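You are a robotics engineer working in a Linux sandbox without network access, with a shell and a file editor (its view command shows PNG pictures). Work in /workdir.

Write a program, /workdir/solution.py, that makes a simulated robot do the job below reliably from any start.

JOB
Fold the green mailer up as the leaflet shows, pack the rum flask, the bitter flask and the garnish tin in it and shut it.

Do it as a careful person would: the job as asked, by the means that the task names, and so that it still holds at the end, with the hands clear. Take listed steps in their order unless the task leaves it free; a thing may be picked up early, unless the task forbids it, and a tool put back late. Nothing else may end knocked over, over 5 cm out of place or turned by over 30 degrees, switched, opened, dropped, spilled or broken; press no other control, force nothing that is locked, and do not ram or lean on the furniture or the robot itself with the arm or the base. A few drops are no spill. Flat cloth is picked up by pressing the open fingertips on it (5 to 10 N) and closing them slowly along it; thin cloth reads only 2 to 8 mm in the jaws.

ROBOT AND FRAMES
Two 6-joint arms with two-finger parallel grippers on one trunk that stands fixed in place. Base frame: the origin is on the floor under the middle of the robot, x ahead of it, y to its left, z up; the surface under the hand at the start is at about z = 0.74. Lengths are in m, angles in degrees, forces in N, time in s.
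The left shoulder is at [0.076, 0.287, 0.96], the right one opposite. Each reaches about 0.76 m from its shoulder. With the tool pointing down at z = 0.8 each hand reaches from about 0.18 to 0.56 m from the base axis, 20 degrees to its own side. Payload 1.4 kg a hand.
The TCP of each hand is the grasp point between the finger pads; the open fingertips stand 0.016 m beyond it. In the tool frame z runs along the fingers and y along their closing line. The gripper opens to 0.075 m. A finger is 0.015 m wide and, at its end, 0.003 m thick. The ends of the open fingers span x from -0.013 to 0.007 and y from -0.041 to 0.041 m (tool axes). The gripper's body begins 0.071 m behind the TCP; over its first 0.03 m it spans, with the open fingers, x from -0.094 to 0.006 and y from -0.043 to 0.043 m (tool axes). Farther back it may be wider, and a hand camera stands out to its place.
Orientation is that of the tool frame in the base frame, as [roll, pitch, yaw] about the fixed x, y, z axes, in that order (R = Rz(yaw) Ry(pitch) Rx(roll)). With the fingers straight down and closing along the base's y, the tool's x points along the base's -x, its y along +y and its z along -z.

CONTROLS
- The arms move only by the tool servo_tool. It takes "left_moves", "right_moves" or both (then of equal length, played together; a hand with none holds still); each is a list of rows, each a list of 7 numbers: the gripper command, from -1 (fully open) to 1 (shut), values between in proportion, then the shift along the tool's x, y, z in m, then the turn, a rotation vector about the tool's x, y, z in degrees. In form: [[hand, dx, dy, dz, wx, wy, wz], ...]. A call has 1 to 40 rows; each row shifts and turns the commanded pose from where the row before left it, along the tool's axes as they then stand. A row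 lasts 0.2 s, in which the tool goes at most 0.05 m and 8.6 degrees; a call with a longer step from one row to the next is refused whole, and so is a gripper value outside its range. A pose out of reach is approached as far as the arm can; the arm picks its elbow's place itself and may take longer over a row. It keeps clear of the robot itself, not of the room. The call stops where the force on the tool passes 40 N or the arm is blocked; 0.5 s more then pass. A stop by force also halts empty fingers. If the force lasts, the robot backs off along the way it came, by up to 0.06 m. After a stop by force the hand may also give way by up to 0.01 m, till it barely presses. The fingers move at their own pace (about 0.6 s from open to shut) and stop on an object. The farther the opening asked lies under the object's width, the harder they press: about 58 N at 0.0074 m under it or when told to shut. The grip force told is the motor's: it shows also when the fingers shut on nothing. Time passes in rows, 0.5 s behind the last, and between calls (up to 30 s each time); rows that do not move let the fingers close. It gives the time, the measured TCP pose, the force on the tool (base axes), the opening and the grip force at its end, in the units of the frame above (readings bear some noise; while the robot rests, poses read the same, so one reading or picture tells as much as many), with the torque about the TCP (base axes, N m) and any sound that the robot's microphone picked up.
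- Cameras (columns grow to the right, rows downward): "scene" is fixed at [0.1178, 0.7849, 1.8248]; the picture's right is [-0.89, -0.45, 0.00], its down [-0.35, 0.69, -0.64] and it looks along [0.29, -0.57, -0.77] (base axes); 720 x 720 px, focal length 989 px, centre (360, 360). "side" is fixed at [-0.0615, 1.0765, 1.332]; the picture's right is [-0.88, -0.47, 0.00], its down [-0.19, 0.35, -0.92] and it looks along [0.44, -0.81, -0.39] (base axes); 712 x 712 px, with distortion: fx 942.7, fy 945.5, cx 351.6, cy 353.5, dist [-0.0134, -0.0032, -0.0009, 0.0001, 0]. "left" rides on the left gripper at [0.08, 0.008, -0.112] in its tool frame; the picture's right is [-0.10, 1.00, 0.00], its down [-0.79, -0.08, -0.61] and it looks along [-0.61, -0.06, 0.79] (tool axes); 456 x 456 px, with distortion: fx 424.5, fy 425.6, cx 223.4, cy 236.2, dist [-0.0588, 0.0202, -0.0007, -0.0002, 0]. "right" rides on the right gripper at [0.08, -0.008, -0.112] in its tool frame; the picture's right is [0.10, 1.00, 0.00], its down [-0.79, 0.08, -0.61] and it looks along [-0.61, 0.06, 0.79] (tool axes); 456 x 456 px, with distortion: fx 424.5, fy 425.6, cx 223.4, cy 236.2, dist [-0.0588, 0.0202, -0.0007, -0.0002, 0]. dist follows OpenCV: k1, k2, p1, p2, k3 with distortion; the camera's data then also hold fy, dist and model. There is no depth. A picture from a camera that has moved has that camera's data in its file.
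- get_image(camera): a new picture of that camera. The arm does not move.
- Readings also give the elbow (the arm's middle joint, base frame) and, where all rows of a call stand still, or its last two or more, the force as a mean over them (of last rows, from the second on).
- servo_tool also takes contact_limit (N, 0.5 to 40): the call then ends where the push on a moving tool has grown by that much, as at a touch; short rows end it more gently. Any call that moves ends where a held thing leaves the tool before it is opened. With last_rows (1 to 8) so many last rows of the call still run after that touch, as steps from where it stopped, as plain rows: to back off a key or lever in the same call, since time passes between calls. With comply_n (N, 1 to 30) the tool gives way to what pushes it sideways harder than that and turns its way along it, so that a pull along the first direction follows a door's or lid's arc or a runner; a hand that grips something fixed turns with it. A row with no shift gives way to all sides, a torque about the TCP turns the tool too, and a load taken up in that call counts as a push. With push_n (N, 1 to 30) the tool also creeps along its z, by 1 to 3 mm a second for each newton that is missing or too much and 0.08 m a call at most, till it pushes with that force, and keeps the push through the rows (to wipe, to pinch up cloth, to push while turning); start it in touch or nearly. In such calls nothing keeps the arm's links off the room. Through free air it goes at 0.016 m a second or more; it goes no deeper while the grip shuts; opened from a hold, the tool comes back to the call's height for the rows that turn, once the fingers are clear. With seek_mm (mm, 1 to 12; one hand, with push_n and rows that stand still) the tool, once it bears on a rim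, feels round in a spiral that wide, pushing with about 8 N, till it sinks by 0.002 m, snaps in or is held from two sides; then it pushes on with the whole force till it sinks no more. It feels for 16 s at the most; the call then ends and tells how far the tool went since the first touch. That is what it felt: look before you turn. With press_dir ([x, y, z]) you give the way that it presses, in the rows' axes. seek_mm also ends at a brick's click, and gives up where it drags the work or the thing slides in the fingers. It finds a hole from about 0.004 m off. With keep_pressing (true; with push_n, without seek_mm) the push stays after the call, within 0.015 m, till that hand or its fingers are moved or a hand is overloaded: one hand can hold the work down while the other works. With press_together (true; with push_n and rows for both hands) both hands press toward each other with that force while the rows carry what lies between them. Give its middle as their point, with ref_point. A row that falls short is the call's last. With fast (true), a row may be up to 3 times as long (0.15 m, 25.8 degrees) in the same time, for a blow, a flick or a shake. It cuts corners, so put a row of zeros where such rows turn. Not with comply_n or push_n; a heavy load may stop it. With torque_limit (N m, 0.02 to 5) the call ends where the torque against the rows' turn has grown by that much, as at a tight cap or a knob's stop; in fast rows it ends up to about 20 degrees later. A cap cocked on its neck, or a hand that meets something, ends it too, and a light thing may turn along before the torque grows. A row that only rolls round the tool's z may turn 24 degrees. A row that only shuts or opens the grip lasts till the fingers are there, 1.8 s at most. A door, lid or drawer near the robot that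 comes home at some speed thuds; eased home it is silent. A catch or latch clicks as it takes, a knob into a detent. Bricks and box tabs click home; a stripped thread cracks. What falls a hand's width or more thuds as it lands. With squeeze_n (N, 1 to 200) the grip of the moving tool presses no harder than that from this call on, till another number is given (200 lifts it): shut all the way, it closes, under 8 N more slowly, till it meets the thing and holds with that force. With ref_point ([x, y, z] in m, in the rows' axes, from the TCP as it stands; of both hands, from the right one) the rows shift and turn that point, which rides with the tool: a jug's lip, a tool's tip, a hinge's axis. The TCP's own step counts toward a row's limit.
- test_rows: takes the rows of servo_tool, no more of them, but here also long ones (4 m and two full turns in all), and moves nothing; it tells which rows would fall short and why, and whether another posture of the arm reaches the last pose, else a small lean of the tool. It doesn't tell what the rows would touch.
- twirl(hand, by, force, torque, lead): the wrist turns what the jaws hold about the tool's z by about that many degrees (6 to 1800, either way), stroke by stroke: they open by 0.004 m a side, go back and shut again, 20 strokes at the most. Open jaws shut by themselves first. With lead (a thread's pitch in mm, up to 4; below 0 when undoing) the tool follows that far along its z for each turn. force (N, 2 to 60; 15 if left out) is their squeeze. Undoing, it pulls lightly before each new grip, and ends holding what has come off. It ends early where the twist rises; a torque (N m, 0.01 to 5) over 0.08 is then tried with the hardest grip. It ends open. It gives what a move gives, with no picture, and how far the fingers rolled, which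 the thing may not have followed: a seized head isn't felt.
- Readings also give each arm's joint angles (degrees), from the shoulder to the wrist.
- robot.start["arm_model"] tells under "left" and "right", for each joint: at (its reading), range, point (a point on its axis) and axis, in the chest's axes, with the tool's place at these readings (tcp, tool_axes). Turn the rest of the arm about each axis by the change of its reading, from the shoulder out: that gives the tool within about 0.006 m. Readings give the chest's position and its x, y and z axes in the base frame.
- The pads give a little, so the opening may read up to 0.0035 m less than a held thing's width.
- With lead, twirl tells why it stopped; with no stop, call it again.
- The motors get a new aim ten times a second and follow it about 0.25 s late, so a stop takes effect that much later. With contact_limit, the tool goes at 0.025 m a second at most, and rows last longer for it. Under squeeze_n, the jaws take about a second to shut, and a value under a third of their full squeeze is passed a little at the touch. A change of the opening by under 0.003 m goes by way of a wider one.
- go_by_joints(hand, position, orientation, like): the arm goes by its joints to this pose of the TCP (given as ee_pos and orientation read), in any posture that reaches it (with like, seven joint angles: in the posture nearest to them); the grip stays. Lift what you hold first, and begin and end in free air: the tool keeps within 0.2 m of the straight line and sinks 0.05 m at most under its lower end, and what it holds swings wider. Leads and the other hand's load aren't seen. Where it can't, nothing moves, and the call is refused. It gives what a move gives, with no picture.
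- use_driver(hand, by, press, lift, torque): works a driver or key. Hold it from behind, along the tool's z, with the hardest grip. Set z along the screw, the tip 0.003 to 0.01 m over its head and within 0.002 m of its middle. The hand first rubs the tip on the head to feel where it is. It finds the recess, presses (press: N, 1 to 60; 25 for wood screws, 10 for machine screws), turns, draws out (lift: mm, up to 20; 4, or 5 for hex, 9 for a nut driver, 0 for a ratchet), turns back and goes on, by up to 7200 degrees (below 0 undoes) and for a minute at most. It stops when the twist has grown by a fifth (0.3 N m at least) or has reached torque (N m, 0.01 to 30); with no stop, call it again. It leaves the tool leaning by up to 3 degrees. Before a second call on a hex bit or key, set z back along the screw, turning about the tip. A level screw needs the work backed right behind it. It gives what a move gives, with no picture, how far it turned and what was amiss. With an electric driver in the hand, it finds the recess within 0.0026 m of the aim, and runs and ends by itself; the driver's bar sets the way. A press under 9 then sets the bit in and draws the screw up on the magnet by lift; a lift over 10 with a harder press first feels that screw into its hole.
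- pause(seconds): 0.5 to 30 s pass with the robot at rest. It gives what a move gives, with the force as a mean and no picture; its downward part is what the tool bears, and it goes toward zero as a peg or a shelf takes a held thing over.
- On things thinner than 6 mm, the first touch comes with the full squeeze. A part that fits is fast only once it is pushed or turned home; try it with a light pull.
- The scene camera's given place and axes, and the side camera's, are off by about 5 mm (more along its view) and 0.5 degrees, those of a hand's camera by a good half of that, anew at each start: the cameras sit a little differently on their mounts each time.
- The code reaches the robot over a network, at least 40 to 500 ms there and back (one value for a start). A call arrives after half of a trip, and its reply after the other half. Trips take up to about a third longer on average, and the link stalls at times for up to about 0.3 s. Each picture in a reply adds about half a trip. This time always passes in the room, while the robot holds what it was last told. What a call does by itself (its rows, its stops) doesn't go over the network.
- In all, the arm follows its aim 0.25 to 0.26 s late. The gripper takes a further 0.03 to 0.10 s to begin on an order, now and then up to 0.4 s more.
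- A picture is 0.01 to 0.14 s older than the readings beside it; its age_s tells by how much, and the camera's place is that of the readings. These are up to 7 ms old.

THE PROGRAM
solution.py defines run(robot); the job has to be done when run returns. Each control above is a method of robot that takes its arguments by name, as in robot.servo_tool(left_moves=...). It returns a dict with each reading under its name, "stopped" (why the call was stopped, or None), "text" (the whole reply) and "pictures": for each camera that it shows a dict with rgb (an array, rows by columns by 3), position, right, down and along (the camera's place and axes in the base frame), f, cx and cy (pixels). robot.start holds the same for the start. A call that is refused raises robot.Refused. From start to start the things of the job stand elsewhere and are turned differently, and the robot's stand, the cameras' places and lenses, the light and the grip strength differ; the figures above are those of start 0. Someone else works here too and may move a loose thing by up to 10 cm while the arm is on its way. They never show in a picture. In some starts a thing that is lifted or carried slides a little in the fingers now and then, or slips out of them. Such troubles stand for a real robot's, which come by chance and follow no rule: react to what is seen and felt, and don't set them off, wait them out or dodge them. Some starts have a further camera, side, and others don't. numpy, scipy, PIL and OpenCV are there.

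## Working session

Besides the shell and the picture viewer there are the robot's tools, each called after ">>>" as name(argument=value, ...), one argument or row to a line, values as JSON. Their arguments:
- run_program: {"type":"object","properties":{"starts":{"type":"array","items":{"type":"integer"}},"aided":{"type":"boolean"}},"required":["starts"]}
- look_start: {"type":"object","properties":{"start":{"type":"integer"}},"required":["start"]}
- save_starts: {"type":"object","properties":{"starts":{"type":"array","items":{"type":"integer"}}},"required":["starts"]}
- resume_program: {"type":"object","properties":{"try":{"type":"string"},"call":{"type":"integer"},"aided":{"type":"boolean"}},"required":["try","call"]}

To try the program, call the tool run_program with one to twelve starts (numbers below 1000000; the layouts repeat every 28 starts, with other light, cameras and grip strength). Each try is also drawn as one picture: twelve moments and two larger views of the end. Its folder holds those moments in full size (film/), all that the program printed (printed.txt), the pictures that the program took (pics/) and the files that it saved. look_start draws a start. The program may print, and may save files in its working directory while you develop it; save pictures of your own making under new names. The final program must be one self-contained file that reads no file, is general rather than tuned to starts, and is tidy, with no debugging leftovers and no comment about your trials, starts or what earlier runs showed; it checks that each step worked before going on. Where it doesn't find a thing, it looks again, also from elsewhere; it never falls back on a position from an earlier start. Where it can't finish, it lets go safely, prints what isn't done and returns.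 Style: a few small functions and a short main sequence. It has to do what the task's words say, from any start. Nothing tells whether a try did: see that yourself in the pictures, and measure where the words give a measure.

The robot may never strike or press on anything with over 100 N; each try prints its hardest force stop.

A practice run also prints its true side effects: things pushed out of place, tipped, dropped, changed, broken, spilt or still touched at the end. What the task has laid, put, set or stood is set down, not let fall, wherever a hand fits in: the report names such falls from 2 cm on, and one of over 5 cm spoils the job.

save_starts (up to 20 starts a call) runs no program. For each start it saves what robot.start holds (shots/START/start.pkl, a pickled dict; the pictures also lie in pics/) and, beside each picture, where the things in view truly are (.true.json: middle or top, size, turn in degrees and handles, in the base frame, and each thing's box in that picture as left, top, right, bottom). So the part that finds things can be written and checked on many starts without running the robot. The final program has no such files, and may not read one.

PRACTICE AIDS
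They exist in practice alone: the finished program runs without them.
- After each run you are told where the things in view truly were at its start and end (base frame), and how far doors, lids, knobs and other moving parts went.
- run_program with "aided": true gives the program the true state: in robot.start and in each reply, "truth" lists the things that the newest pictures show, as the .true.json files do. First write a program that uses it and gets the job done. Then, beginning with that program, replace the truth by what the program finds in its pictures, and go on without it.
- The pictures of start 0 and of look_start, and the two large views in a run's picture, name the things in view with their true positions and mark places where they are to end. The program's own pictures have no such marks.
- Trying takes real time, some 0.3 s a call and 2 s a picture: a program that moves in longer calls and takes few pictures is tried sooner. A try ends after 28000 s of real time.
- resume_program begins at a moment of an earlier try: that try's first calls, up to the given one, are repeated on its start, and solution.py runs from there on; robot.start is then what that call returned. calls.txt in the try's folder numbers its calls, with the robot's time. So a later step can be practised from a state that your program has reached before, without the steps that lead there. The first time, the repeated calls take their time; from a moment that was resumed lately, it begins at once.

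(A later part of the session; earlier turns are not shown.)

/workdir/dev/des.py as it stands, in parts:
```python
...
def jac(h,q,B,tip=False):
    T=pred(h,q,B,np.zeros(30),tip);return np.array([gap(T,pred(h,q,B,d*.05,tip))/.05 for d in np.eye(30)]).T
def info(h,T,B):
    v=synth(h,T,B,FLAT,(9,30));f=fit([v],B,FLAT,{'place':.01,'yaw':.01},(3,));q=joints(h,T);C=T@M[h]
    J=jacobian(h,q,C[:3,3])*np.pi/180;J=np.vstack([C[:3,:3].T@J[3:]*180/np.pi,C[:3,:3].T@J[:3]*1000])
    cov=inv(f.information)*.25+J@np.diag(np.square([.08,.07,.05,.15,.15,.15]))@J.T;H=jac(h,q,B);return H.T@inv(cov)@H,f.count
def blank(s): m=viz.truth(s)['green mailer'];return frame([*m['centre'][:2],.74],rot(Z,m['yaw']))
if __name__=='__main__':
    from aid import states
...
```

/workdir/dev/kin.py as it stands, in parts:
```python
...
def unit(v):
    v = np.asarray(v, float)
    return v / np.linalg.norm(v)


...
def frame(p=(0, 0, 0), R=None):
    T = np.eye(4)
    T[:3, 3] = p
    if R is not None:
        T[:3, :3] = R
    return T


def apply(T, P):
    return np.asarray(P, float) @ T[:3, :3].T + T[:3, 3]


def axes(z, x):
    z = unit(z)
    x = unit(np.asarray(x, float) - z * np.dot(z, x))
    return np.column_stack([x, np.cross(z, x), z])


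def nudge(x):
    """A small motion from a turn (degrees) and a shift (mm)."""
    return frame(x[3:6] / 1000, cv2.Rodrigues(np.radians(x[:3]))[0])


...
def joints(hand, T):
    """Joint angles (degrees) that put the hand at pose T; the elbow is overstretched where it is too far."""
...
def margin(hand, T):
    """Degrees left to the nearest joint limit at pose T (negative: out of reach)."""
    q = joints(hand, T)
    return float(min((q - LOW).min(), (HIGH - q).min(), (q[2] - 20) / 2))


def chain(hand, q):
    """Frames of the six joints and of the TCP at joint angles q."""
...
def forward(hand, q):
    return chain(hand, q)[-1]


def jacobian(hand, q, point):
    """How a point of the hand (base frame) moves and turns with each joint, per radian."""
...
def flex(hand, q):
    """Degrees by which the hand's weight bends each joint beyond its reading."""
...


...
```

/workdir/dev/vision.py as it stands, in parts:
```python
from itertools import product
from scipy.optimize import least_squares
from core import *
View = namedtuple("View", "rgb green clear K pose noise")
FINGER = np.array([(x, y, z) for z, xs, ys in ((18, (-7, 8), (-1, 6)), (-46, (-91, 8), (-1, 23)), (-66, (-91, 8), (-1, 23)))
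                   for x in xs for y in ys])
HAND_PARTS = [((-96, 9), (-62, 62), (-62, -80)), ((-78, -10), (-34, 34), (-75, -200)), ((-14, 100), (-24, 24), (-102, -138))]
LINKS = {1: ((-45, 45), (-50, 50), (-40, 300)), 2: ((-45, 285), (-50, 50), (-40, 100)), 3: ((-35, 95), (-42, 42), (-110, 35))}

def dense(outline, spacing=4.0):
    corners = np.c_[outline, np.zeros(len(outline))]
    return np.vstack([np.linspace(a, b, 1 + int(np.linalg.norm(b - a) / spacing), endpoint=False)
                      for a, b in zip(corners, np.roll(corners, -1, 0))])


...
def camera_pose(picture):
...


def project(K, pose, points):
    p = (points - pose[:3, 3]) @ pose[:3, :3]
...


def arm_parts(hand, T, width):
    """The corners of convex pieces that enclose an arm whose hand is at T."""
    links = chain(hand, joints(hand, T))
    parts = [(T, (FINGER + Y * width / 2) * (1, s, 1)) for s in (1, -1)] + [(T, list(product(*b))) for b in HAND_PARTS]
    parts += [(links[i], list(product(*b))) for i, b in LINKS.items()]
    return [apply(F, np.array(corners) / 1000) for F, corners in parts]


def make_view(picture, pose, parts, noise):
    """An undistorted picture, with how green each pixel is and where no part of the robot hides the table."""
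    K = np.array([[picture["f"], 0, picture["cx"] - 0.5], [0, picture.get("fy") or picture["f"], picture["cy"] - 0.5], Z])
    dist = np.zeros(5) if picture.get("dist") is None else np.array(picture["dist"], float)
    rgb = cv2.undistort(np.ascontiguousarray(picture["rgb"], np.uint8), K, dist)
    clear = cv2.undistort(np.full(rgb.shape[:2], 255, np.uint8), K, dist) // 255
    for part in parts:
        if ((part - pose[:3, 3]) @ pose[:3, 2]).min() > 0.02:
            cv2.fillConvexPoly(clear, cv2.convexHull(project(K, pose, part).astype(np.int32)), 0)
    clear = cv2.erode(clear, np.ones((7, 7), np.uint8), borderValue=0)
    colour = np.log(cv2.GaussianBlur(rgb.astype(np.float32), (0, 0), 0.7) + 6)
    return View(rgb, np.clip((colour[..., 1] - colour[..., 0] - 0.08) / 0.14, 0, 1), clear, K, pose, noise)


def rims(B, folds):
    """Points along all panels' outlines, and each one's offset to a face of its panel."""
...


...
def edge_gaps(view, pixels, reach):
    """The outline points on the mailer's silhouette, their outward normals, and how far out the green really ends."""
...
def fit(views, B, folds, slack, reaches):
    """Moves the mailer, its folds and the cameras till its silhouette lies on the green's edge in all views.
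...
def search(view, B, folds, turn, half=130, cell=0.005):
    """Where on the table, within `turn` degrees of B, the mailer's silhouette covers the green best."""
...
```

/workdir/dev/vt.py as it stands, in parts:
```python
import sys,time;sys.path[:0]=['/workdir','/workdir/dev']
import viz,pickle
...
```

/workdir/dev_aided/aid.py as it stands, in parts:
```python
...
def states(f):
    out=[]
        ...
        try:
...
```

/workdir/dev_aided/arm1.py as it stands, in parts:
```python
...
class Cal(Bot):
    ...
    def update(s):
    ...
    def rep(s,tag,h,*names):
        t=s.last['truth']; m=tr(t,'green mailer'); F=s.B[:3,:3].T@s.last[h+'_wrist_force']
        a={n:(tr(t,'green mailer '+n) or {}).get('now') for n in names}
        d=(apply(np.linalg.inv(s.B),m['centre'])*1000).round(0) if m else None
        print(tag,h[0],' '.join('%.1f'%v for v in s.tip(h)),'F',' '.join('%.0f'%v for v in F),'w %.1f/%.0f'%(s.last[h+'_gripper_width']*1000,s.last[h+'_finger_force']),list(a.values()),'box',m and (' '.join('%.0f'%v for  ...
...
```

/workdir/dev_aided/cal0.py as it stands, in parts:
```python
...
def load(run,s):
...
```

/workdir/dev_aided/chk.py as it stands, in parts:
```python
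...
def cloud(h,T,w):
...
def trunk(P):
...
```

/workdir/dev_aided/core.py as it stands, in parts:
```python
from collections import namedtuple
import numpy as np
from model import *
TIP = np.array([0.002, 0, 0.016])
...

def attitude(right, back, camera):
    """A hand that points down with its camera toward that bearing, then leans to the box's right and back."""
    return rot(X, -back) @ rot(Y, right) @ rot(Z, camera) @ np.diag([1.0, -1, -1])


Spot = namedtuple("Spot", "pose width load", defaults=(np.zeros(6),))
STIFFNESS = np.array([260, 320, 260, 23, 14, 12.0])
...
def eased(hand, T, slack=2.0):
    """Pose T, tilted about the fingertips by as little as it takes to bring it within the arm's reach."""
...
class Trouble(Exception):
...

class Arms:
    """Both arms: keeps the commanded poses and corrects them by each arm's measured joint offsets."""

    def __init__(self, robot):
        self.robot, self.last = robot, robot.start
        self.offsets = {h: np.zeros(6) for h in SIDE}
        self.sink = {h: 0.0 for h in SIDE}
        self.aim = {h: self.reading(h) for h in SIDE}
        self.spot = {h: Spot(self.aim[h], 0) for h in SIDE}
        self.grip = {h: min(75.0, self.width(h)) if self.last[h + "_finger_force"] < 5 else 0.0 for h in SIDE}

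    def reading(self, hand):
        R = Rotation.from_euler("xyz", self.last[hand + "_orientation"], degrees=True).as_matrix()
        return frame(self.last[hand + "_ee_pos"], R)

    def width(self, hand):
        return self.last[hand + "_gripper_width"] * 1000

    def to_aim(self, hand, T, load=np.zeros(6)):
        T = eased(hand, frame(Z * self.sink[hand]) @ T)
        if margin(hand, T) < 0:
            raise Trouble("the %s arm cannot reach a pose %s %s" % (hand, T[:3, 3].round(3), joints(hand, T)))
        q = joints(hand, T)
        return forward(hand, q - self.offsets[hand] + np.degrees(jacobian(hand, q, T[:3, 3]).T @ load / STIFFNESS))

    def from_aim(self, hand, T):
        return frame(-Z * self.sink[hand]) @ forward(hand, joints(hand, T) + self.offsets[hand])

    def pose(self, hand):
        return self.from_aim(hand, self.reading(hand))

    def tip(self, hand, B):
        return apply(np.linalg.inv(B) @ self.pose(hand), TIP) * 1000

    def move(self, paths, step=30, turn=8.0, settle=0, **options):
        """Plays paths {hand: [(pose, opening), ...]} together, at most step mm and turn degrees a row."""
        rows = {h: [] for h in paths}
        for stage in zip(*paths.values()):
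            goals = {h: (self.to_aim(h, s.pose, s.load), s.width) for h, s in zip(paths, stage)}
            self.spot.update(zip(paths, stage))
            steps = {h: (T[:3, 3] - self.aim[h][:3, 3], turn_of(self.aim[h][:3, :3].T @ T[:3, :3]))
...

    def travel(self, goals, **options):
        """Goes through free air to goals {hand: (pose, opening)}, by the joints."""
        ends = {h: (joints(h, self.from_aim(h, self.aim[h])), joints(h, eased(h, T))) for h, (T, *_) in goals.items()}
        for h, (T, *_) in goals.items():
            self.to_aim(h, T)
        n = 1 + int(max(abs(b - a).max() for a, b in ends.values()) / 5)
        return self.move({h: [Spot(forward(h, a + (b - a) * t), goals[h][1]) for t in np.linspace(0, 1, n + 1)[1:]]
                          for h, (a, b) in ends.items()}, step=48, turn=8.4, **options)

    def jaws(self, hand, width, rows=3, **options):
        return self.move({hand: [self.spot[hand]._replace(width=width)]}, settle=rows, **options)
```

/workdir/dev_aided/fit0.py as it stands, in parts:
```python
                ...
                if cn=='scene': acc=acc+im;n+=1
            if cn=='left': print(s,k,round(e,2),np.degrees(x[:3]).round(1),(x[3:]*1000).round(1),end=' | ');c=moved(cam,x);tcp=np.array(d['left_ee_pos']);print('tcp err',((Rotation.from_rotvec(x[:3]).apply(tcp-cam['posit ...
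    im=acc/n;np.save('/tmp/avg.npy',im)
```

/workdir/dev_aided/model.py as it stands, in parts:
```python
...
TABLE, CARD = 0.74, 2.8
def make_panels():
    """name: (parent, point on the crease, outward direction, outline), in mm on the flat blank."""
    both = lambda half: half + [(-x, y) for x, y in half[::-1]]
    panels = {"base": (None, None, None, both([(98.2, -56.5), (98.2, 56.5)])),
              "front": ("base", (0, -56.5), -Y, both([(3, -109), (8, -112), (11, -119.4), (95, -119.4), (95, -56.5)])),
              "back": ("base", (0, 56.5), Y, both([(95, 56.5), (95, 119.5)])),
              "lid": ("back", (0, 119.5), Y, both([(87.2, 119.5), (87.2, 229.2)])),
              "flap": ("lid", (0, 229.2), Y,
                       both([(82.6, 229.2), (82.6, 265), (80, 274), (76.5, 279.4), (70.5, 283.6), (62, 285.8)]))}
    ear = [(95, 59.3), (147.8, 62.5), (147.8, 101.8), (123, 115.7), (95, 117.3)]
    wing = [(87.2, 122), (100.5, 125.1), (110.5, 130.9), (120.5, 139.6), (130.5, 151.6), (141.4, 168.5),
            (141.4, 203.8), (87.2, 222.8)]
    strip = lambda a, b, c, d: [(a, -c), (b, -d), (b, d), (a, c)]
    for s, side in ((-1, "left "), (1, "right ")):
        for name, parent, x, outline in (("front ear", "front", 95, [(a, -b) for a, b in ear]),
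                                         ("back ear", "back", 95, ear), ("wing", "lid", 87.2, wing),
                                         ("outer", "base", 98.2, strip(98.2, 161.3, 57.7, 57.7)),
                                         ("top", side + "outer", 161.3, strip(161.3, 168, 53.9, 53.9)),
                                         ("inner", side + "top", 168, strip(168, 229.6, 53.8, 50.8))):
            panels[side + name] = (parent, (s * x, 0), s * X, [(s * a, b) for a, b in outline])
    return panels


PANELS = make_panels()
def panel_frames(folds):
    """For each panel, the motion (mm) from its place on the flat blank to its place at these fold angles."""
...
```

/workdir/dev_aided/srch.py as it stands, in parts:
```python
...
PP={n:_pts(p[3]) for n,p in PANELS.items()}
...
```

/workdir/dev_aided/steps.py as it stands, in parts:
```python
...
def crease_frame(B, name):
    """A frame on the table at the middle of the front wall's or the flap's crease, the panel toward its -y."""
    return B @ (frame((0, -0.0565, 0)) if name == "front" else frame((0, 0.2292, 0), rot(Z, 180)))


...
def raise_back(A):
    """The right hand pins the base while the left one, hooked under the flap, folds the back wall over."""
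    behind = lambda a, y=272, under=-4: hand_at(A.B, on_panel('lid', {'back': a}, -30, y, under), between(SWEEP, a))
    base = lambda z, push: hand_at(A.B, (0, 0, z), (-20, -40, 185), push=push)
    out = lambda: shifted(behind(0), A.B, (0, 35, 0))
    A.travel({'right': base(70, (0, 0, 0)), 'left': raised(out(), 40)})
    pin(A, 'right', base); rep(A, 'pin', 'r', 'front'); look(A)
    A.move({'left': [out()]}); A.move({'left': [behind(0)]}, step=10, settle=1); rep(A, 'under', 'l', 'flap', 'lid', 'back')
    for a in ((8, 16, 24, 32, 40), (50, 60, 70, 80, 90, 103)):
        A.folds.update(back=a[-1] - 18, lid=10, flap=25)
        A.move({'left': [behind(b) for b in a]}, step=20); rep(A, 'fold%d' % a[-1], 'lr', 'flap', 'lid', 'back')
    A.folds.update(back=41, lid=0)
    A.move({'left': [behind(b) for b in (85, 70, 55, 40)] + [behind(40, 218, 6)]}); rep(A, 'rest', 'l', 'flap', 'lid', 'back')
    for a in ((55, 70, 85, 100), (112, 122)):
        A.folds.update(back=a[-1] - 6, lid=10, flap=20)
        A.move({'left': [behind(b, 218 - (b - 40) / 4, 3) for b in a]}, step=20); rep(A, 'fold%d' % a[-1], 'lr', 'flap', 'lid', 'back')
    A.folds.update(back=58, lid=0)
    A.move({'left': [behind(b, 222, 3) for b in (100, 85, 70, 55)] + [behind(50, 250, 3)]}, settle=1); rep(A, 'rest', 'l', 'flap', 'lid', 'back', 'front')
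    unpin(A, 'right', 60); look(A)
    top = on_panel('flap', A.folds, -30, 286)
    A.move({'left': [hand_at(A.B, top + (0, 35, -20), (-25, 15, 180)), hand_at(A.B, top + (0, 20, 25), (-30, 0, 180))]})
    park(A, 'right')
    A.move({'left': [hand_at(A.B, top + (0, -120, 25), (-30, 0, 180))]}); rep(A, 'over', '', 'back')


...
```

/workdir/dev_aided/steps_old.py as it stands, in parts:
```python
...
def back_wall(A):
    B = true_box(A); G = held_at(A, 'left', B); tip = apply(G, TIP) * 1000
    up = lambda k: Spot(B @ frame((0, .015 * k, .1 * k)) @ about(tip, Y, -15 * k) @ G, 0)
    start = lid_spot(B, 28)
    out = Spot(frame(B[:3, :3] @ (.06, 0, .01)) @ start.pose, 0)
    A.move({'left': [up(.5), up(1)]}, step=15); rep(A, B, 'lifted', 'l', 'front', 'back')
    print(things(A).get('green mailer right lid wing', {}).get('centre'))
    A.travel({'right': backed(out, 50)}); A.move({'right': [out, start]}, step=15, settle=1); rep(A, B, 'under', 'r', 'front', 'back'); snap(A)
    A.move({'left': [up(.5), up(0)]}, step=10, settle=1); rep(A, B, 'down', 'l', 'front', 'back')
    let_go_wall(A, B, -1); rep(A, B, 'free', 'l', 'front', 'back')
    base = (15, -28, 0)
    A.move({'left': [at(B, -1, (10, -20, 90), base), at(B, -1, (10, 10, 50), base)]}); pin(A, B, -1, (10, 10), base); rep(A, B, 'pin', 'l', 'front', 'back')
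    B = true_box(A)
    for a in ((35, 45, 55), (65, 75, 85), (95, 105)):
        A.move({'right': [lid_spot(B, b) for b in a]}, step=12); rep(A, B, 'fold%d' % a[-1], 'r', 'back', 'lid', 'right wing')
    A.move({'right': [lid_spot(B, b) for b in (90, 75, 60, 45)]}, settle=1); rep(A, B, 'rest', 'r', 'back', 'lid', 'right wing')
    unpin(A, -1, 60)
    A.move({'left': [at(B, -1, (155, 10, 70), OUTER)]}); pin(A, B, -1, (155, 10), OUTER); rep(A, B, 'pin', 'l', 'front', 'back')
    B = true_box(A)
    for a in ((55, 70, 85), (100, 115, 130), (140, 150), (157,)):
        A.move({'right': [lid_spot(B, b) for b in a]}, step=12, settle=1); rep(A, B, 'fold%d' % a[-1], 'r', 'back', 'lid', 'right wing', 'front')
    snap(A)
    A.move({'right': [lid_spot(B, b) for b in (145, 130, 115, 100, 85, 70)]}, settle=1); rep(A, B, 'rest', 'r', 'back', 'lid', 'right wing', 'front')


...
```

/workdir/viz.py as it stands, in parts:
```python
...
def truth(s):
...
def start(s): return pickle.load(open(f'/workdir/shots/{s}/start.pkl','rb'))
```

```bash
cd /workdir; python3 - <<'E'
s=open('dev/core.py').read()
a=s.index('class Arms:');b=s.index('    def tip(self')
s=s[:a]+'''class Arms:
    """Both arms: keeps the commanded poses and corrects them by the measured errors of the trunk and the joints."""

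    def __init__(self, robot):
        self.robot, self.last = robot, robot.start
        self.trunk, self.offsets = np.eye(4), {h: np.zeros(6) for h in SIDE}
        self.aim = {h: self.reading(h) for h in SIDE}
        self.spot = {h: Spot(self.aim[h], 0) for h in SIDE}
        self.grip = {h: min(75.0, self.width(h)) if self.last[h + "_finger_force"] < 5 else 0.0 for h in SIDE}

    def reading(self, hand):
        R = Rotation.from_euler("xyz", self.last[hand + "_orientation"], degrees=True).as_matrix()
        return frame(self.last[hand + "_ee_pos"], R)

    def width(self, hand):
        return self.last[hand + "_gripper_width"] * 1000

    def to_aim(self, hand, T, load=np.zeros(6)):
        T = eased(hand, inv(self.trunk) @ T)
        if margin(hand, T) < 0:
            raise Trouble("the %s arm cannot reach a pose %s %s" % (hand, T[:3, 3].round(3), joints(hand, T)))
        q = joints(hand, T)
        give = np.degrees(jacobian(hand, q, T[:3, 3]).T @ load / STIFFNESS)
        return eased(hand, forward(hand, q - self.offsets[hand] - flex(hand, q) + give), 0.5)

    def from_aim(self, hand, T):
        q = joints(hand, T)
        return self.trunk @ forward(hand, q + self.offsets[hand] + flex(hand, q))

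    def pose(self, hand):
        return self.from_aim(hand, self.reading(hand))

'''+s[b:]
open('dev/core.py','w').write(s)
E
cat > dev/eyes.py <<'E'
from vision import *

FLAT = dict.fromkeys(PANELS, 0.0)
WIDE, NARROW = (40, 40, 30, 20, 12, 8, 5, 3, 3, 3), (16, 12, 8, 5, 3, 3)
SURVEY = [((20, -10, -90), 0.2), ((-20, -10, -140), 0.2), ((20, -35, -190), 0.2), ((45, -35, -190), 0.2),
          ((-20, 15, -190), 0.09), ((45, 15, -90), 0.09), ((0, 25, -90), 0.09), ((-45, 15, -90), 0.09),
          ((20, 15, 10), 0.09), ((-45, -35, 10), 0.2), ((-20, -35, 10), 0.2), ((20, -10, -40), 0.2)]
JOINT_PLAY = np.array([0.08, 0.07, 0.05, 0.15, 0.15, 0.15])


class Bench(Arms):
    """The arms, their cameras, and what is known of the mailer: its place B and its fold angles."""

    def __init__(self, robot):
        super().__init__(robot)
        pictures = robot.start["pictures"]
        self.told_mount = {h: inv(self.reading(h)) @ camera_pose(pictures[h]) for h in SIDE}
        self.mount, self.scene = dict(self.told_mount), camera_pose(pictures["scene"])
        self.B, self.folds = frame((0.45, 0.1, TABLE)), dict(FLAT)

    def view(self, camera, noise):
        picture = self.robot.get_image(camera=camera)["pictures"][camera]
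        hands, pose = {h: self.pose(h) for h in SIDE}, self.scene
        if camera in SIDE:
            hands[camera] = self.from_aim(camera, camera_pose(picture) @ inv(self.told_mount[camera]))
            pose = hands[camera] @ self.mount[camera]
        return make_view(picture, pose, [p for h in SIDE for p in arm_parts(h, hands[h], self.width(h))], noise)


def park(A, *hands):
    A.travel({h: Spot(frame((0.3, -0.25 if h == "right" else 0.42, 0.95), axes(0.3 * X - Z, -X)), 75) for h in hands})


def viewpoint(hand, target, angles, height):
    """A reachable pose that high over the table whose camera looks at target, or None; `back` leans from the shoulder."""
    away = unit([*(target[:2] - (0.06, 0.3 * SIDE[hand])), 0])
    R = rot(Z, np.degrees(np.arctan2(-away[0], away[1]))) @ attitude(*angles)
    sight, eye = R @ (-0.5, 0, 0.87), R @ (0.08, 0, -0.112)
    place = target - eye + sight * (TABLE + height + eye[2] - target[2]) / sight[2]
    for back in np.arange(0, 0.2, 0.02):
        T = frame(place - back * away, R)
        ahead = np.vstack(arm_parts(hand, T, 75)[:5])[:, 0]
        if margin(hand, T) > 6 and 0.17 < ahead.min() and ahead.max() < 0.64:
            return T


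def find_blank(A):
    """Finds the flat blank in the scene picture, clearing the view with the left arm if need be."""
    for aside in (None, (0.25, 0.55, 0.9), (0.25, 0.05, 1.0)):
        if aside:
            A.travel({"left": Spot(frame(aside, axes(-Z, -X)), 75)})
        view = A.view("scene", (0.5, 5))
        seen = fit([view], search(view, A.B, FLAT, 180), FLAT, {"place": 30, "yaw": 5}, WIDE)
        if seen.share > 0.85 and seen.count > 200:
            return seen
    raise Trouble("the flat mailer is not in view")


def survey(A, hand, B):
    """Looks at the blank from many sides; gives the joint readings, where the camera truly was, and the weights."""
    shots = []
    for angles, height in SURVEY:
        T = viewpoint(hand, apply(B, (0, 0.05, 0)), angles, height)
        if T is None:
            continue
        A.travel({hand: Spot(T, 75)}, settle=3)
        view = A.view(hand, (9, 30))
        seen = fit([view], B, FLAT, {"place": 0.01, "yaw": 0.01}, WIDE)
        q, eye = joints(hand, view.pose @ inv(A.mount[hand])), seen.poses[0]
        print('view', hand, seen.count, round(seen.share, 2), 'track', (q - flex(hand, q) - joints(hand, A.aim[hand])).round(2), ((view.pose @ inv(A.mount[hand]) - A.from_aim(hand, A.aim[hand]))[:3, 3] * 1000).round(1))  #D
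        if seen.share > 0.85 and seen.count > 60:
            J = jacobian(hand, q, eye[:3, 3]) * JOINT_PLAY
            J = np.vstack([eye[:3, :3].T @ J[3:], eye[:3, :3].T @ np.radians(J[:3]) * 1000])
            weights = np.linalg.cholesky(inv(inv(seen.information) / 4 + J @ J.T)).T
            shots.append((hand, q, inv(B) @ eye, weights))
    park(A, hand)
    return shots


def adjust(A, B, shots):
    """Fits the blank's place, the trunk's lean, the joints' offsets and the cameras' mounts to the shots."""
    def errors(x):
        A.B = B @ nudge(np.r_[0, 0, x[:3], 0])
        A.trunk = frame(0.96 * Z) @ nudge(np.r_[x[3:5], 0, 0, 0, x[5]]) @ frame(-0.96 * Z)
        for h, y in zip(SIDE, x[6:].reshape(2, 12)):
            A.offsets[h], A.mount[h] = y[:6], A.told_mount[h] @ nudge(y[6:])
        misses = [weights @ gap(A.B @ eye, A.trunk @ forward(h, q + A.offsets[h]) @ A.mount[h]) for h, q, eye, weights in shots]
        return np.r_[np.ravel(misses), x / np.r_[4, 25, 25, 1.5, 1.5, 5, np.tile([3] * 6 + [0.4] * 3 + [4] * 3, 2)]]
    x = least_squares(errors, least_squares(errors, np.zeros(30), max_nfev=8).x, loss="soft_l1", f_scale=2, max_nfev=8).x
    print('adjust', x[:6].round(2), x[6:18].round(2), x[18:].round(2), 'rms', errors(x).std().round(2))  #D
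    return np.median(abs(errors(x)))


def calibrate(A):
    """Measures the arms' and the cameras' errors against the flat blank, which must lie still meanwhile."""
    park(A, "right")
    shots = []
    for _ in range(3):
        before = find_blank(A)
        shots = [survey(A, h, before.B) for h in SIDE]
        after = find_blank(A)
        moved = gap(inv(before.B) @ before.poses[0], inv(after.B) @ after.poses[0]), gap(before.B, after.B)  #D
        print('moved', moved[0].round(1), moved[1].round(1), [len(s) for s in shots])  #D
        if norm(gap(before.B, after.B) * (4, 4, 4, 1, 1, 1)) < 6 and min(map(len, shots)) >= 5:
            if adjust(A, before.B, sum(shots, [])) < 1.5:
                A.scene = A.B @ inv(after.B) @ after.poses[0]
                return
    raise Trouble("the cameras could not be matched with the arms")
E
cat > dev/cal6.py <<'E'
from des import *
import eyes
for s in range(28):
    B=blank(s);o=[s];I=np.diag(SIG**-2.)
    for h in SIDE:
        Ts=[eyes.viewpoint(h,apply(B,(0,.05,0)),a,z) for a,z in eyes.SURVEY];c=[0 if T is None else info(h,T,B)[1] for T in Ts]
        low=min(np.vstack(arm_parts(h,T,75))[:,2].min() for T in Ts if T is not None)
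        o+=[h,sum(k>60 for k in c),c,round(low-.74,3)]
    print(*o)
E
time python3 dev/cal6.py
```

```text
0 left 9 [0, 263, 189, 202, 0, 134, 78, 104, 0, 175, 131, 270] 0.046 right 5 [240, 0, 95, 121, 0, 0, 0, 0, 0, 0, 189, 227] 0.138
1 left 9 [209, 266, 107, 122, 0, 87, 31, 107, 0, 143, 153, 269] 0.046 right 4 [153, 0, 194, 243, 0, 0, 0, 0, 0, 0, 118, 0] 0.138
2 left 5 [0, 267, 142, 0, 0, 0, 75, 0, 0, 159, 152, 0] 0.071 right 5 [201, 0, 98, 120, 0, 0, 0, 0, 0, 0, 189, 276] 0.138
3 left 4 [0, 265, 0, 0, 0, 0, 23, 135, 0, 158, 182, 0] 0.046 right 4 [210, 0, 124, 135, 0, 0, 0, 0, 0, 0, 0, 287] 0.138
4 left 7 [217, 267, 82, 138, 0, 0, 47, 0, 0, 144, 176, 273] 0.071 right 6 [255, 0, 182, 151, 0, 0, 0, 0, 0, 166, 84, 255] 0.138
5 left 4 [0, 264, 0, 0, 0, 0, 0, 123, 0, 149, 182, 0] 0.046 right 4 [215, 0, 147, 122, 0, 0, 0, 0, 0, 0, 0, 257] 0.138
6 left 5 [0, 265, 120, 0, 0, 0, 85, 0, 0, 125, 104, 0] 0.071 right 6 [222, 0, 162, 178, 0, 0, 64, 0, 0, 0, 96, 240] 0.071
7 left 3 [0, 250, 0, 0, 0, 44, 0, 78, 0, 178, 0, 0] 0.046 right 4 [255, 0, 152, 145, 0, 0, 0, 0, 0, 0, 0, 234] 0.138
8 left 5 [0, 278, 0, 0, 0, 0, 89, 135, 0, 160, 147, 0] 0.046 right 5 [209, 0, 125, 132, 0, 0, 85, 0, 0, 0, 0, 262] 0.071
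9 left 10 [180, 269, 145, 217, 0, 113, 65, 94, 0, 179, 152, 261] 0.046 right 5 [213, 0, 94, 109, 0, 0, 0, 0, 0, 0, 166, 241] 0.138
10 left 4 [0, 261, 0, 0, 0, 0, 32, 66, 0, 125, 99, 0] 0.046 right 5 [224, 0, 157, 179, 0, 0, 0, 0, 0, 0, 116, 255] 0.138
11 left 6 [216, 268, 121, 122, 0, 0, 0, 0, 0, 128, 146, 0] 0.138 right 6 [218, 0, 170, 173, 0, 0, 0, 0, 0, 174, 81, 261] 0.138
12 left 10 [208, 268, 119, 125, 0, 97, 73, 73, 0, 134, 151, 266] 0.046 right 5 [260, 0, 161, 201, 0, 0, 0, 0, 0, 0, 97, 199] 0.138
13 left 10 [199, 253, 97, 137, 0, 143, 74, 140, 0, 148, 152, 281] 0.046 right 4 [185, 0, 179, 271, 0, 0, 0, 0, 0, 0, 83, 0] 0.138
14 left 10 [209, 261, 196, 198, 0, 72, 64, 101, 0, 170, 115, 268] 0.046 right 6 [243, 0, 99, 125, 0, 0, 0, 0, 0, 170, 189, 215] 0.138
15 left 10 [248, 222, 180, 145, 0, 143, 71, 77, 0, 120, 95, 258] 0.046 right 4 [211, 0, 94, 266, 0, 0, 0, 0, 0, 0, 206, 0] 0.138
16 left 6 [0, 262, 128, 0, 0, 0, 63, 122, 0, 182, 165, 0] 0.046 right 5 [205, 0, 94, 105, 0, 0, 0, 0, 0, 0, 171, 247] 0.138
17 left 5 [0, 251, 0, 0, 0, 0, 77, 79, 0, 179, 164, 0] 0.046 right 6 [210, 0, 96, 114, 0, 0, 93, 0, 0, 0, 135, 291] 0.071
18 left 10 [214, 272, 114, 140, 0, 156, 85, 143, 0, 160, 154, 213] 0.046 right 4 [230, 0, 141, 224, 0, 0, 0, 0, 0, 0, 131, 0] 0.138
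19 left 10 [198, 267, 175, 212, 0, 92, 74, 97, 0, 172, 142, 273] 0.046 right 4 [238, 0, 92, 242, 0, 0, 0, 0, 0, 0, 175, 0] 0.138
20 left 10 [262, 219, 182, 146, 0, 149, 77, 91, 0, 119, 94, 262] 0.046 right 5 [268, 0, 132, 180, 0, 0, 0, 0, 0, 0, 198, 209] 0.138
21 left 6 [181, 256, 142, 210, 0, 0, 0, 0, 0, 182, 165, 0] 0.138 right 6 [214, 0, 99, 114, 0, 0, 0, 0, 0, 140, 137, 243] 0.138
22 left 8 [0, 268, 146, 216, 0, 138, 62, 122, 0, 175, 154, 0] 0.046 right 5 [225, 0, 96, 106, 0, 0, 0, 0, 0, 0, 164, 236] 0.138
23 left 9 [172, 254, 118, 183, 0, 137, 43, 126, 0, 180, 159, 264] 0.046 right 4 [223, 0, 148, 237, 0, 0, 0, 0, 0, 0, 128, 0] 0.138
24 left 7 [209, 264, 74, 150, 0, 0, 57, 58, 0, 144, 178, 248] 0.046 right 5 [228, 0, 161, 147, 0, 0, 0, 0, 0, 0, 100, 270] 0.138
25 left 10 [196, 276, 118, 137, 0, 142, 80, 121, 0, 154, 167, 268] 0.046 right 5 [262, 0, 140, 143, 0, 0, 0, 0, 0, 0, 134, 227] 0.138
26 left 6 [0, 254, 73, 162, 0, 0, 63, 0, 0, 167, 181, 0] 0.071 right 5 [217, 0, 149, 122, 0, 0, 0, 0, 0, 0, 129, 277] 0.138
27 left 10 [204, 279, 124, 152, 0, 124, 84, 124, 0, 155, 141, 221] 0.046 right 4 [232, 0, 136, 194, 0, 0, 0, 0, 0, 0, 141, 0] 0.138
real	0m25.590s
user	0m24.701s
sys	0m3.077s
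```

```bash
cd /workdir; python3 - <<'E'
s=open('dev/eyes.py').read()
a=s.index('SURVEY = ');b=s.index('JOINT_PLAY')
s=s[:a]+s[b:]
a=s.index('def viewpoint(');b=s.index('def find_blank')
s=s[:a]+'''def viewpoints(A, hand, B, count=12):
    """Poses in postures as unlike as can be, from which that hand's camera sees much of the blank's outline."""
    away = unit([*(B[:2, 3] - (0.06, 0.3 * SIDE[hand])), 0])
    lens = make_view(A.robot.start["pictures"][hand], A.mount[hand], hand_parts(np.eye(4), 75), None)
    outline, poses = rims(B, FLAT)[0], []
    for *angles, height, short in product(range(-45, 46, 15), range(-40, 31, 14), range(-190, 11, 50), (0.09, 0.2), (0, 0.12)):
        R = rot(Z, np.degrees(np.arctan2(-away[0], away[1]))) @ attitude(*angles)
        sight, eye = R @ (-0.5, 0, 0.87), R @ (0.08, 0, -0.112)
        T = frame(apply(B, 0.05 * Y) - short * away - eye + sight * (height + eye[2]) / sight[2], R)
        if sight[2] < -0.6 and margin(hand, T) > 6:
            ahead = np.vstack(hand_parts(T, 75))[:, 0]
            if 0.15 < ahead.min() and ahead.max() < 0.64 and len(edge_gaps(lens, project(lens.K, T @ lens.pose, outline), 3)[0]) > 110:
                poses.append(T)
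    qs = np.array([joints(hand, T) for T in poses]).reshape(-1, 6)
    apart, chosen = norm((qs[:, None] - qs) * (2, 2, 2, 1, 1, 0.5), axis=2), [0][:len(poses)]
    while len(chosen) < min(count, len(poses)):
        chosen.append(apart[chosen].min(0).argmax())
    return [poses[i] for i in sorted(chosen, key=lambda i: qs[i, 5])]


'''+s[b:]
s=s.replace('''    for angles, height in SURVEY:
        T = viewpoint(hand, apply(B, (0, 0.05, 0)), angles, height)
        if T is None:
            continue
''','''    for T in viewpoints(A, hand, B):
''')
open('dev/eyes.py','w').write(s)
s=open('dev/vision.py').read()
a=s.index('def arm_parts');b=s.index('def make_view')
s=s[:a]+'''def hand_parts(T, width):
    """The corners of convex pieces that enclose a hand at T."""
    pieces = [(FINGER + Y * width / 2) * (1, s, 1) for s in (1, -1)] + [list(product(*box)) for box in HAND_PARTS]
    return [apply(T, np.array(corners) / 1000) for corners in pieces]


def arm_parts(hand, T, width):
    links = chain(hand, joints(hand, T))
    return hand_parts(T, width) + [apply(links[i], np.array(list(product(*box))) / 1000) for i, box in LINKS.items()]


'''+s[b:]
open('dev/vision.py','w').write(s)
E
cat > dev/cal6.py <<'E'
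from des import *
import eyes,glob
from aid import states
W=[]
for r in (47,52,57):
    for k,v in states(glob.glob('/workdir/runs/%03d_*/state.pkl'%r)[0])[::14]:
        W+=[(h,joints(h,v['spot'][h].pose)) for h in SIDE if v['spot'][h].pose[2,3]<.88]
class R: start=st0
A=eyes.Bench(R)
for s in range(0,28):
    B=blank(s);o=[s];I=np.diag(SIG**-2.);Q=np.zeros((30,30))
    for h,q in W:
        J=jac(h,q,B,True)[3:];J[:,:3]=0;Q+=J.T@J/len(W)
    for h in SIDE:
        t=time.time();Ts=eyes.viewpoints(A,h,B);t=time.time()-t;c=[info(h,T,B) for T in Ts];I=I+sum(k[0] for k in c)
        qs=[joints(h,T) for T in Ts];path=[forward(h,a+(b-a)*t) for a,b in zip(qs,qs[1:]) for t in np.linspace(0,1,6)];P=np.vstack([np.vstack(arm_parts(h,T,75)[:5]) for T in path])
        o+=[h,len(c),min(k[1] for k in c),'z%.3f x%.2f %.2f y%.2f %.2f'%(P[:,2].min()-.74,P[:,0].min(),P[:,0].max(),P[:,1].min(),P[:,1].max()),'%.1fs'%t]
    print(*o,'err %.2f'%np.sqrt(np.trace(Q@inv(I))))
E
time python3 dev/cal6.py
```

```text
0 left 12 111 z0.020 x0.16 0.55 y-0.06 0.53 2.6s right 12 119 z0.024 x0.16 0.59 y-0.30 0.23 1.4s err 1.05
1 left 12 109 z0.017 x0.15 0.56 y0.06 0.60 2.0s right 12 119 z0.047 x0.16 0.56 y-0.12 0.31 0.7s err 1.02
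2 left 12 124 z0.032 x0.16 0.53 y-0.12 0.46 1.7s right 12 110 z0.024 x0.16 0.54 y-0.37 0.19 1.6s err 0.95
3 left 12 113 z0.032 x0.15 0.56 y-0.09 0.53 1.9s right 12 109 z0.024 x0.15 0.55 y-0.35 0.21 1.5s err 0.91
4 left 12 112 z0.024 x0.16 0.60 y-0.07 0.52 1.9s right 12 118 z0.047 x0.15 0.62 y-0.30 0.22 1.1s err 0.91
5 left 12 108 z0.032 x0.15 0.54 y-0.02 0.52 1.8s right 12 109 z0.041 x0.15 0.54 y-0.30 0.25 1.2s err 0.94
6 left 12 111 z0.024 x0.15 0.56 y-0.18 0.43 1.7s right 12 115 z0.046 x0.15 0.54 y-0.43 0.15 1.6s err 0.94
7 left 12 115 z0.036 x0.15 0.48 y0.01 0.58 1.7s right 12 105 z0.043 x0.16 0.55 y-0.22 0.32 0.7s err 1.02
8 left 12 116 z0.024 x0.15 0.55 y-0.09 0.44 1.8s right 12 115 z0.047 x0.15 0.53 y-0.41 0.14 1.7s err 1.06
9 left 12 113 z0.018 x0.17 0.55 y-0.06 0.52 1.8s right 12 119 z0.042 x0.17 0.56 y-0.32 0.24 1.2s err 1.07
10 left 12 114 z0.021 x0.15 0.50 y-0.08 0.56 2.0s right 12 118 z0.047 x0.16 0.54 y-0.31 0.21 1.3s err 0.96
11 left 12 113 z0.017 x0.15 0.61 y-0.13 0.47 1.6s right 12 113 z0.047 x0.15 0.57 y-0.31 0.18 1.3s err 0.98
12 left 12 109 z0.024 x0.15 0.55 y-0.01 0.57 1.9s right 12 130 z0.047 x0.15 0.61 y-0.19 0.28 1.1s err 0.98
13 left 12 112 z0.024 x0.16 0.54 y0.04 0.60 1.8s right 12 109 z0.042 x0.17 0.60 y-0.17 0.32 0.6s err 0.99
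14 left 12 113 z-0.008 x0.16 0.54 y-0.08 0.52 1.7s right 12 116 z0.024 x0.15 0.56 y-0.28 0.23 1.0s err 0.93
15 left 12 112 z-0.007 x0.15 0.55 y0.07 0.59 1.7s right 12 114 z0.024 x0.16 0.54 y-0.12 0.33 0.6s err 0.94
16 left 12 113 z0.024 x0.16 0.52 y-0.09 0.51 1.9s right 12 125 z0.047 x0.16 0.53 y-0.30 0.22 1.3s err 1.06
17 left 12 109 z0.031 x0.15 0.54 y-0.10 0.46 1.6s right 12 119 z0.024 x0.16 0.56 y-0.40 0.14 1.3s err 1.01
18 left 12 121 z0.024 x0.15 0.55 y-0.03 0.56 1.7s right 12 115 z0.024 x0.15 0.60 y-0.16 0.30 0.8s err 0.95
19 left 12 120 z0.024 x0.15 0.54 y-0.03 0.52 1.8s right 12 110 z0.024 x0.15 0.57 y-0.23 0.28 0.8s err 0.97
20 left 12 108 z0.024 x0.16 0.58 y-0.02 0.52 1.4s right 12 109 z0.047 x0.15 0.59 y-0.20 0.31 1.1s err 0.99
21 left 12 113 z0.010 x0.17 0.58 y-0.12 0.44 1.7s right 12 118 z0.042 x0.16 0.60 y-0.29 0.21 1.4s err 0.97
22 left 12 117 z0.024 x0.16 0.53 y-0.04 0.55 1.7s right 12 109 z0.042 x0.16 0.59 y-0.27 0.21 1.1s err 0.98
23 left 12 110 z0.051 x0.16 0.53 y-0.00 0.58 1.9s right 12 111 z0.024 x0.15 0.61 y-0.20 0.25 1.0s err 0.93
24 left 12 114 z0.048 x0.15 0.58 y-0.06 0.48 2.0s right 12 120 z0.045 x0.15 0.58 y-0.32 0.16 1.4s err 0.93
25 left 12 123 z0.046 x0.18 0.56 y-0.04 0.52 2.2s right 12 114 z0.024 x0.15 0.58 y-0.28 0.22 1.0s err 0.93
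26 left 12 116 z0.047 x0.15 0.54 y-0.12 0.45 1.6s right 12 112 z0.038 x0.17 0.60 y-0.38 0.20 1.6s err 1.00
27 left 12 114 z0.012 x0.18 0.58 y-0.06 0.53 2.0s right 12 114 z0.024 x0.18 0.63 y-0.24 0.22 1.0s err 0.94
real	2m27.557s
user	2m18.843s
sys	0m6.615s
```

```bash
cd /workdir; python3 - <<'E'
s=open('dev/vision.py').read()
a=s.index('FINGER = ');b=s.index('\n\n\ndef dense')
consts=s[a:b];s=s[:a].rstrip('\n')+s[b:]
a=s.index('def hand_parts');b=s.index('def make_view')
funcs=s[a:b];s=s[:a]+s[b:]
s=s.replace('from itertools import product\n','')
open('dev/vision.py','w').write(s)
s=open('dev/core.py').read()
s=s.replace('from collections import namedtuple\n','from collections import namedtuple\nfrom itertools import product\n')
s=s.replace('\n\n\ndef attitude','\n'+consts+'\n\n\n'+funcs.rstrip('\n')+'''


def lowest(T):
    return np.vstack(hand_parts(T, 40))[:, 2].min()


def attitude''')
a=s.index('    def travel');b=s.index('    def jaws')
s=s[:a]+'''    def travel(self, goals, **options):
        """Goes through free air to goals {hand: Spot} by the joints, but without dipping on the way."""
        ends = {h: (self.from_aim(h, self.aim[h]), self.from_aim(h, self.to_aim(h, goal.pose))) for h, goal in goals.items()}
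        qs = {h: [joints(h, inv(self.trunk) @ T) for T in ends[h]] for h in goals}
        shares, paths = np.linspace(0, 1, 2 + int(max(abs(b - a).max() for a, b in qs.values()) / 5))[1:], {}
        for h, (a, b) in qs.items():
            poses = [self.trunk @ forward(h, a + (b - a) * t) for t in shares]
            floors = np.interp(shares, (0, 1), [lowest(T) for T in ends[h]])
            paths[h] = [Spot(frame(Z * max(0, floor - lowest(T))) @ T, goals[h].width) for T, floor in zip(poses, floors)]
            paths[h][-1] = goals[h]
        return self.move(paths, step=48, turn=8.4, **options)

'''+s[b:]
open('dev/core.py','w').write(s)
s=open('dev/eyes.py').read()
s=s.replace('''            ahead = np.vstack(hand_parts(T, 75))[:, 0]
            if 0.15 < ahead.min() and ahead.max() < 0.64 and len(edge_gaps(lens, project(lens.K, T @ lens.pose, outline), 3)[0]) > 110:
''','''            corners, (low, high) = np.vstack(hand_parts(T, 75)), ROOM[hand]
            if ((low < corners) & (corners < high)).all() and len(edge_gaps(lens, project(lens.K, T @ lens.pose, outline), 3)[0]) > 110:
''').replace('(0.09, 0.2), (0, 0.12)','(0.1, 0.2), (0, 0.12)')
s=s.replace('JOINT_PLAY =','ROOM = {"left": ((0.16, -0.14, 0.795), (0.62, 0.58, 2)), "right": ((0.16, -0.39, 0.795), (0.62, 0.31, 2))}\nJOINT_PLAY =')
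s=s.replace('(0.3, -0.25 if h == "right" else 0.42, 0.95)','(0.3, -0.3 if h == "right" else 0.45, 0.95)')
open('dev/eyes.py','w').write(s)
E
cat > dev/aid.py <<'E'
from eyes import *
import pickle,os,glob
np.set_printoptions(suppress=True,linewidth=200)
NAMES={'front':'front wall','back':'back wall','lid':'lid','flap':'tuck flap'}
for s in('left ','right '): NAMES.update({s+'front ear':s+'front ear',s+'back ear':s+'back ear',s+'wing':s+'lid wing',s+'outer':s+'outer wall',s+'top':s+'wall top',s+'inner':s+'inner wall'})
def dry(r): return type(r).__name__=='Dry'
def things(truth): return {t['name']:t for t in truth or []}
def true_folds(truth):
    t=things(truth); return {k:t['green mailer '+v]['now'] for k,v in NAMES.items() if 'green mailer '+v in t}
def true_box(truth,full=False):
    t=things(truth);f=true_folds(truth);F=panel_frames(f);P=[];Q=[];
    if len([n for n in f if PANELS[n][0]=='base'])+('green mailer' in t)<2: return None
    if 'green mailer' in t: P.append([0,0,1.4]);Q.append(t['green mailer']['centre'])
    for n in f:
        par,pt,out,poly=PANELS[n];p=par
        while p!='base' and p in f: p=PANELS[p][0]
        if p!='base': continue
        poly=np.array(poly);P.append(apply(F[n],[*(poly.min(0)+poly.max(0))/2,0]));Q.append(t['green mailer '+NAMES[n]]['centre'])
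    full=full and len(P)>3
    P=np.array(P)/1000;Q=np.array(Q);p,q=P-P.mean(0),Q-Q.mean(0)
    if full:
        R=Rotation.align_vectors(q,p)[0].as_matrix();return frame(Q.mean(0)-R@P.mean(0),R)
    R=rot(Z,np.degrees(np.arctan2((p[:,0]*q[:,1]-p[:,1]*q[:,0]).sum(),(p[:,:2]*q[:,:2]).sum())))
    return frame([*(Q.mean(0)-R@P.mean(0))[:2],TABLE],R)
def short(n): return n.replace('left ','l').replace('right ','r').replace(' ear','E').replace('front','fr').replace('back','bk')
def nums(v,k=0): return ' '.join('%.*f'%(k,x) for x in v)
def truth_of(A): return getattr(A.robot,'truth',None)
def rep(A,tag,hands='',*names):
    if dry(A.robot): A.robot.note(tag);return
    B=A.B;tr=truth_of(A);f=true_folds(tr);T=true_box(tr,True);o=['#%d'%A.calls,tag]
    for h in SIDE:
        if h[0] in hands: o.append('%s[%s] F[%s] w%.1f'%(h[0],nums(A.tip(h,B)),nums(B[:3,:3].T@A.last[h+'_wrist_force']),A.width(h)))
    if T is not None and hasattr(A,'W'): D=gap(B,A.W@T);o+=['%s=%s'%(short(n),f.get(n)) for n in names]+['box[%s|%s]'%(nums(D[3:]),nums(D[:3]))]
    print(*o)
def states(f):
    out=[]
    with open(f,'rb') as g:
        try:
            while True: out.append(pickle.load(g))
        except EOFError: return out
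def recall(run,call,start='*'):
    return [v for v in states(glob.glob('/workdir/runs/%03d_start%s/state.pkl'%(run,start))[0]) if v['calls']<=call][-1]|{'calls':call}
class Logged:
    def __init__(s,robot): s.r=robot;s.start=robot.start;s.Refused=robot.Refused;s.truth=robot.start.get('truth')
    def __getattr__(s,n):
        def f(**k):
            with open('state.pkl','ab') as g: pickle.dump({k:v for k,v in s.A.__dict__.items() if k not in('robot','last','told')}|{'truth':s.truth,'next':n,'last':{k:v for k,v in s.A.last.items() if k not in('pictures','truth')}},g)
            r=getattr(s.r,n)(**k);s.A.calls+=1
            if 'truth' in r: s.truth=r['truth']
            for l in r.get('text','').split('\n'):
                if any(w in l for w in('click','thud','crack','heard','sound')): print('  HEARD',l[:150])
            return r
        return f
def setup(robot,resume=None):
    if dry(robot):
        robot.state=resume and recall(*resume);return robot.arms()
    L=Logged(robot)
    if resume:
        A=Bench.__new__(Bench);A.__dict__.update(recall(*resume));A.robot=L
        if 'left_ee_pos' in robot.start: A.last=robot.start
        for h in SIDE:
            d=(A.reading(h)-A.aim[h])[:3,3]*1000;print('resume',h,d.round(1))
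            if not A.spot[h].load.any() and norm(d)>4: A.aim[h]=A.reading(h)
    else: A=Bench(L);A.calls=0
    L.A=A;return A
E
cat > solution.py <<'E'
import sys; sys.path[:0]=['/workdir/dev']
from aid import *
def run(robot):
    A=setup(robot);calibrate(A)
    T=true_box(truth_of(A));A.W=A.B@inv(T);print('world',gap(np.eye(4),A.W).round(1),A.last['clock'])
    r=robot.get_image(camera='left');print(r.keys(),r.get('text'))
E
cat > dev/dry.py <<'E'
"""Kinematic stand-in: python3 dev/dry.py [start]; reports the least slack between rep() marks."""
import sys,runpy,pickle;sys.path[:0]=['/workdir/dev','/workdir']
from srch import *
import core,eyes,viz
from eyes import *
class Dry:
    dry=True
    class Refused(Exception): pass
    def __init__(s,start=26,full=True):
        st=viz.start(start);m=viz.truth(start)['green mailer'];s.B0=frame([*m['centre'][:2],.74],rot(Z,m['yaw']));s.truth=list(viz.truth(start).values())
        s.T={h:frame(st[h+'_ee_pos'],Rotation.from_euler('xyz',st[h+'_orientation'],degrees=True).as_matrix()) for h in SIDE};s.w={'left':75,'right':75}
        s.state,s.t,s.worst,s.n,s.full,s.notes=None,0,{},0,full,[];s.start=s.reply()|{'pictures':st['pictures']}
    def reply(s):
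        r={'stopped':None,'text':'','clock':s.t}
        for h in SIDE: r.update({h+'_ee_pos':s.T[h][:3,3],h+'_orientation':Rotation.from_matrix(s.T[h][:3,:3]).as_euler('xyz',degrees=True),h+'_gripper_width':max(s.w[h],2.5)/1000,h+'_finger_force':0,h+'_wrist_force':np.zeros(3)})
        return r
    def arms(s):
        A=s.A=Bench(s);A.B=s.B0;A.calls=0
        if s.state:
            A.__dict__.update(s.state);A.aim={h:A.to_aim(h,A.spot[h].pose) for h in SIDE};s.T=dict(A.aim);s.w=dict(A.grip);A.last=s.reply()
        to=A.to_aim;A.to_aim=lambda h,T,load=None:to(h,T)
        return A
    def low(s,k,v):
        s.worst[k]=min(s.worst.get(k,1e9),v)
    def pause(s,seconds): s.t+=seconds;return s.reply()
    def servo_tool(s,left_moves=None,right_moves=None,**o):
        M={h:m for h,m in(('left',left_moves),('right',right_moves)) if m};n=len(list(M.values())[0]);s.t+=n*.2+.6;s.n+=1
        Bi=np.linalg.inv(s.A.B);F=panel_frames(s.A.folds);trees={k:cKDTree(apply(F[k],PP[k])) for k in PANELS} if s.full else {}
        for i in range(n):
            for h,m in M.items():
                r=m[i];s.T[h]=s.T[h]@frame(r[1:4],Rotation.from_rotvec(r[4:],degrees=True).as_matrix());s.w[h]=(1-r[0])*37.5
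                assert norm(r[1:4])<=.05 and norm(r[4:])<=8.6
                g=margin(h,s.T[h]);s.low(h[0]+'joint',g)
                s.low(h[0]+'trunk',trunk(np.vstack([apply(s.T[h],BODY[h]),links(h,joints(h,s.T[h]))[:330]])))
            if i%2==0 or i==n-1:
                C={h:cloud(h,s.A.from_aim(h,s.T[h]),s.w[h]) for h in SIDE};P={h:np.vstack(list(C[h].values())) for h in SIDE}
                s.low('hands',cKDTree(P['left']).query(P['right'],distance_upper_bound=.1)[0].min()*1000-20)
                for h in M:
                    b=apply(Bi,np.vstack([v for k,v in C[h].items() if k not in('tip','fing')]))*1000;s.low(h[0]+'table',b[:,2].min()-3)
                    for k,t in trees.items(): s.low(h[0]+'/'+k,t.query(b,distance_upper_bound=20)[0].min())
        return s.reply()
    def note(s,tag):
        bad=' '.join('%s:%.0f'%kv for kv in s.worst.items() if kv[1]<8);s.worst={}
        if bad: print('%4.0f'%s.t,tag,bad)
if __name__=='__main__':
    R=Dry(int(sys.argv[1]) if len(sys.argv)>1 else 26);runpy.run_path('/workdir/solution.py')['run'](R);R.note('end');print(R.n,'calls',R.t)
E
cat > dev/t.py <<'E'
from dry import *
for s in (0,2,6,8,13,14,15,27):
    R=Dry(s,False);A=R.arms();park(A,'right');R.note('%d park'%s)
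    for h in SIDE:
        Ts=viewpoints(A,h,A.B)
        for T in Ts: A.travel({h:Spot(T,75)})
        park(A,h);print(s,h,len(Ts),{k:round(v) for k,v in R.worst.items()},round(R.t));R.worst={}
E
time python3 dev/t.py
```

```text
0 left 12 {'ljoint': 4, 'ltrunk': 52, 'hands': 1000000000, 'ltable': 90} 46
0 right 12 {'rjoint': 11, 'rtrunk': 52, 'hands': 1000000000, 'rtable': 95} 91
2 left 12 {'ljoint': 2, 'ltrunk': 69, 'hands': 61, 'ltable': 95} 48
2 right 12 {'rjoint': 7, 'rtrunk': 51, 'hands': 1000000000, 'rtable': 68} 93
6 left 12 {'ljoint': 12, 'ltrunk': 67, 'hands': 1000000000, 'ltable': 78} 47
6 right 12 {'rjoint': 8, 'rtrunk': 52, 'hands': 1000000000, 'rtable': 95} 88
8 left 12 {'ljoint': 7, 'ltrunk': 39, 'hands': 1000000000, 'ltable': 96} 49
8 right 12 {'rjoint': 7, 'rtrunk': 52, 'hands': 1000000000, 'rtable': 95} 89
13 left 12 {'ljoint': 7, 'ltrunk': 62, 'hands': 1000000000, 'ltable': 68} 46
13 right 12 {'rjoint': 7, 'rtrunk': 52, 'hands': 53, 'rtable': 78} 83
14 left 12 {'ljoint': 7, 'ltrunk': 30, 'hands': 1000000000, 'ltable': 95} 51
14 right 12 {'rjoint': 9, 'rtrunk': 45, 'hands': 1000000000, 'rtable': 102} 89
15 left 12 {'ljoint': 6, 'ltrunk': 55, 'hands': 1000000000, 'ltable': 75} 46
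15 right 12 {'rjoint': 7, 'rtrunk': 52, 'hands': 1000000000, 'rtable': 95} 82
27 left 12 {'ljoint': 7, 'ltrunk': 38, 'hands': 1000000000, 'ltable': 95} 49
27 right 12 {'rjoint': 9, 'rtrunk': 52, 'hands': 1000000000, 'rtable': 102} 87
real	1m20.188s
user	1m17.300s
sys	0m0.528s
```

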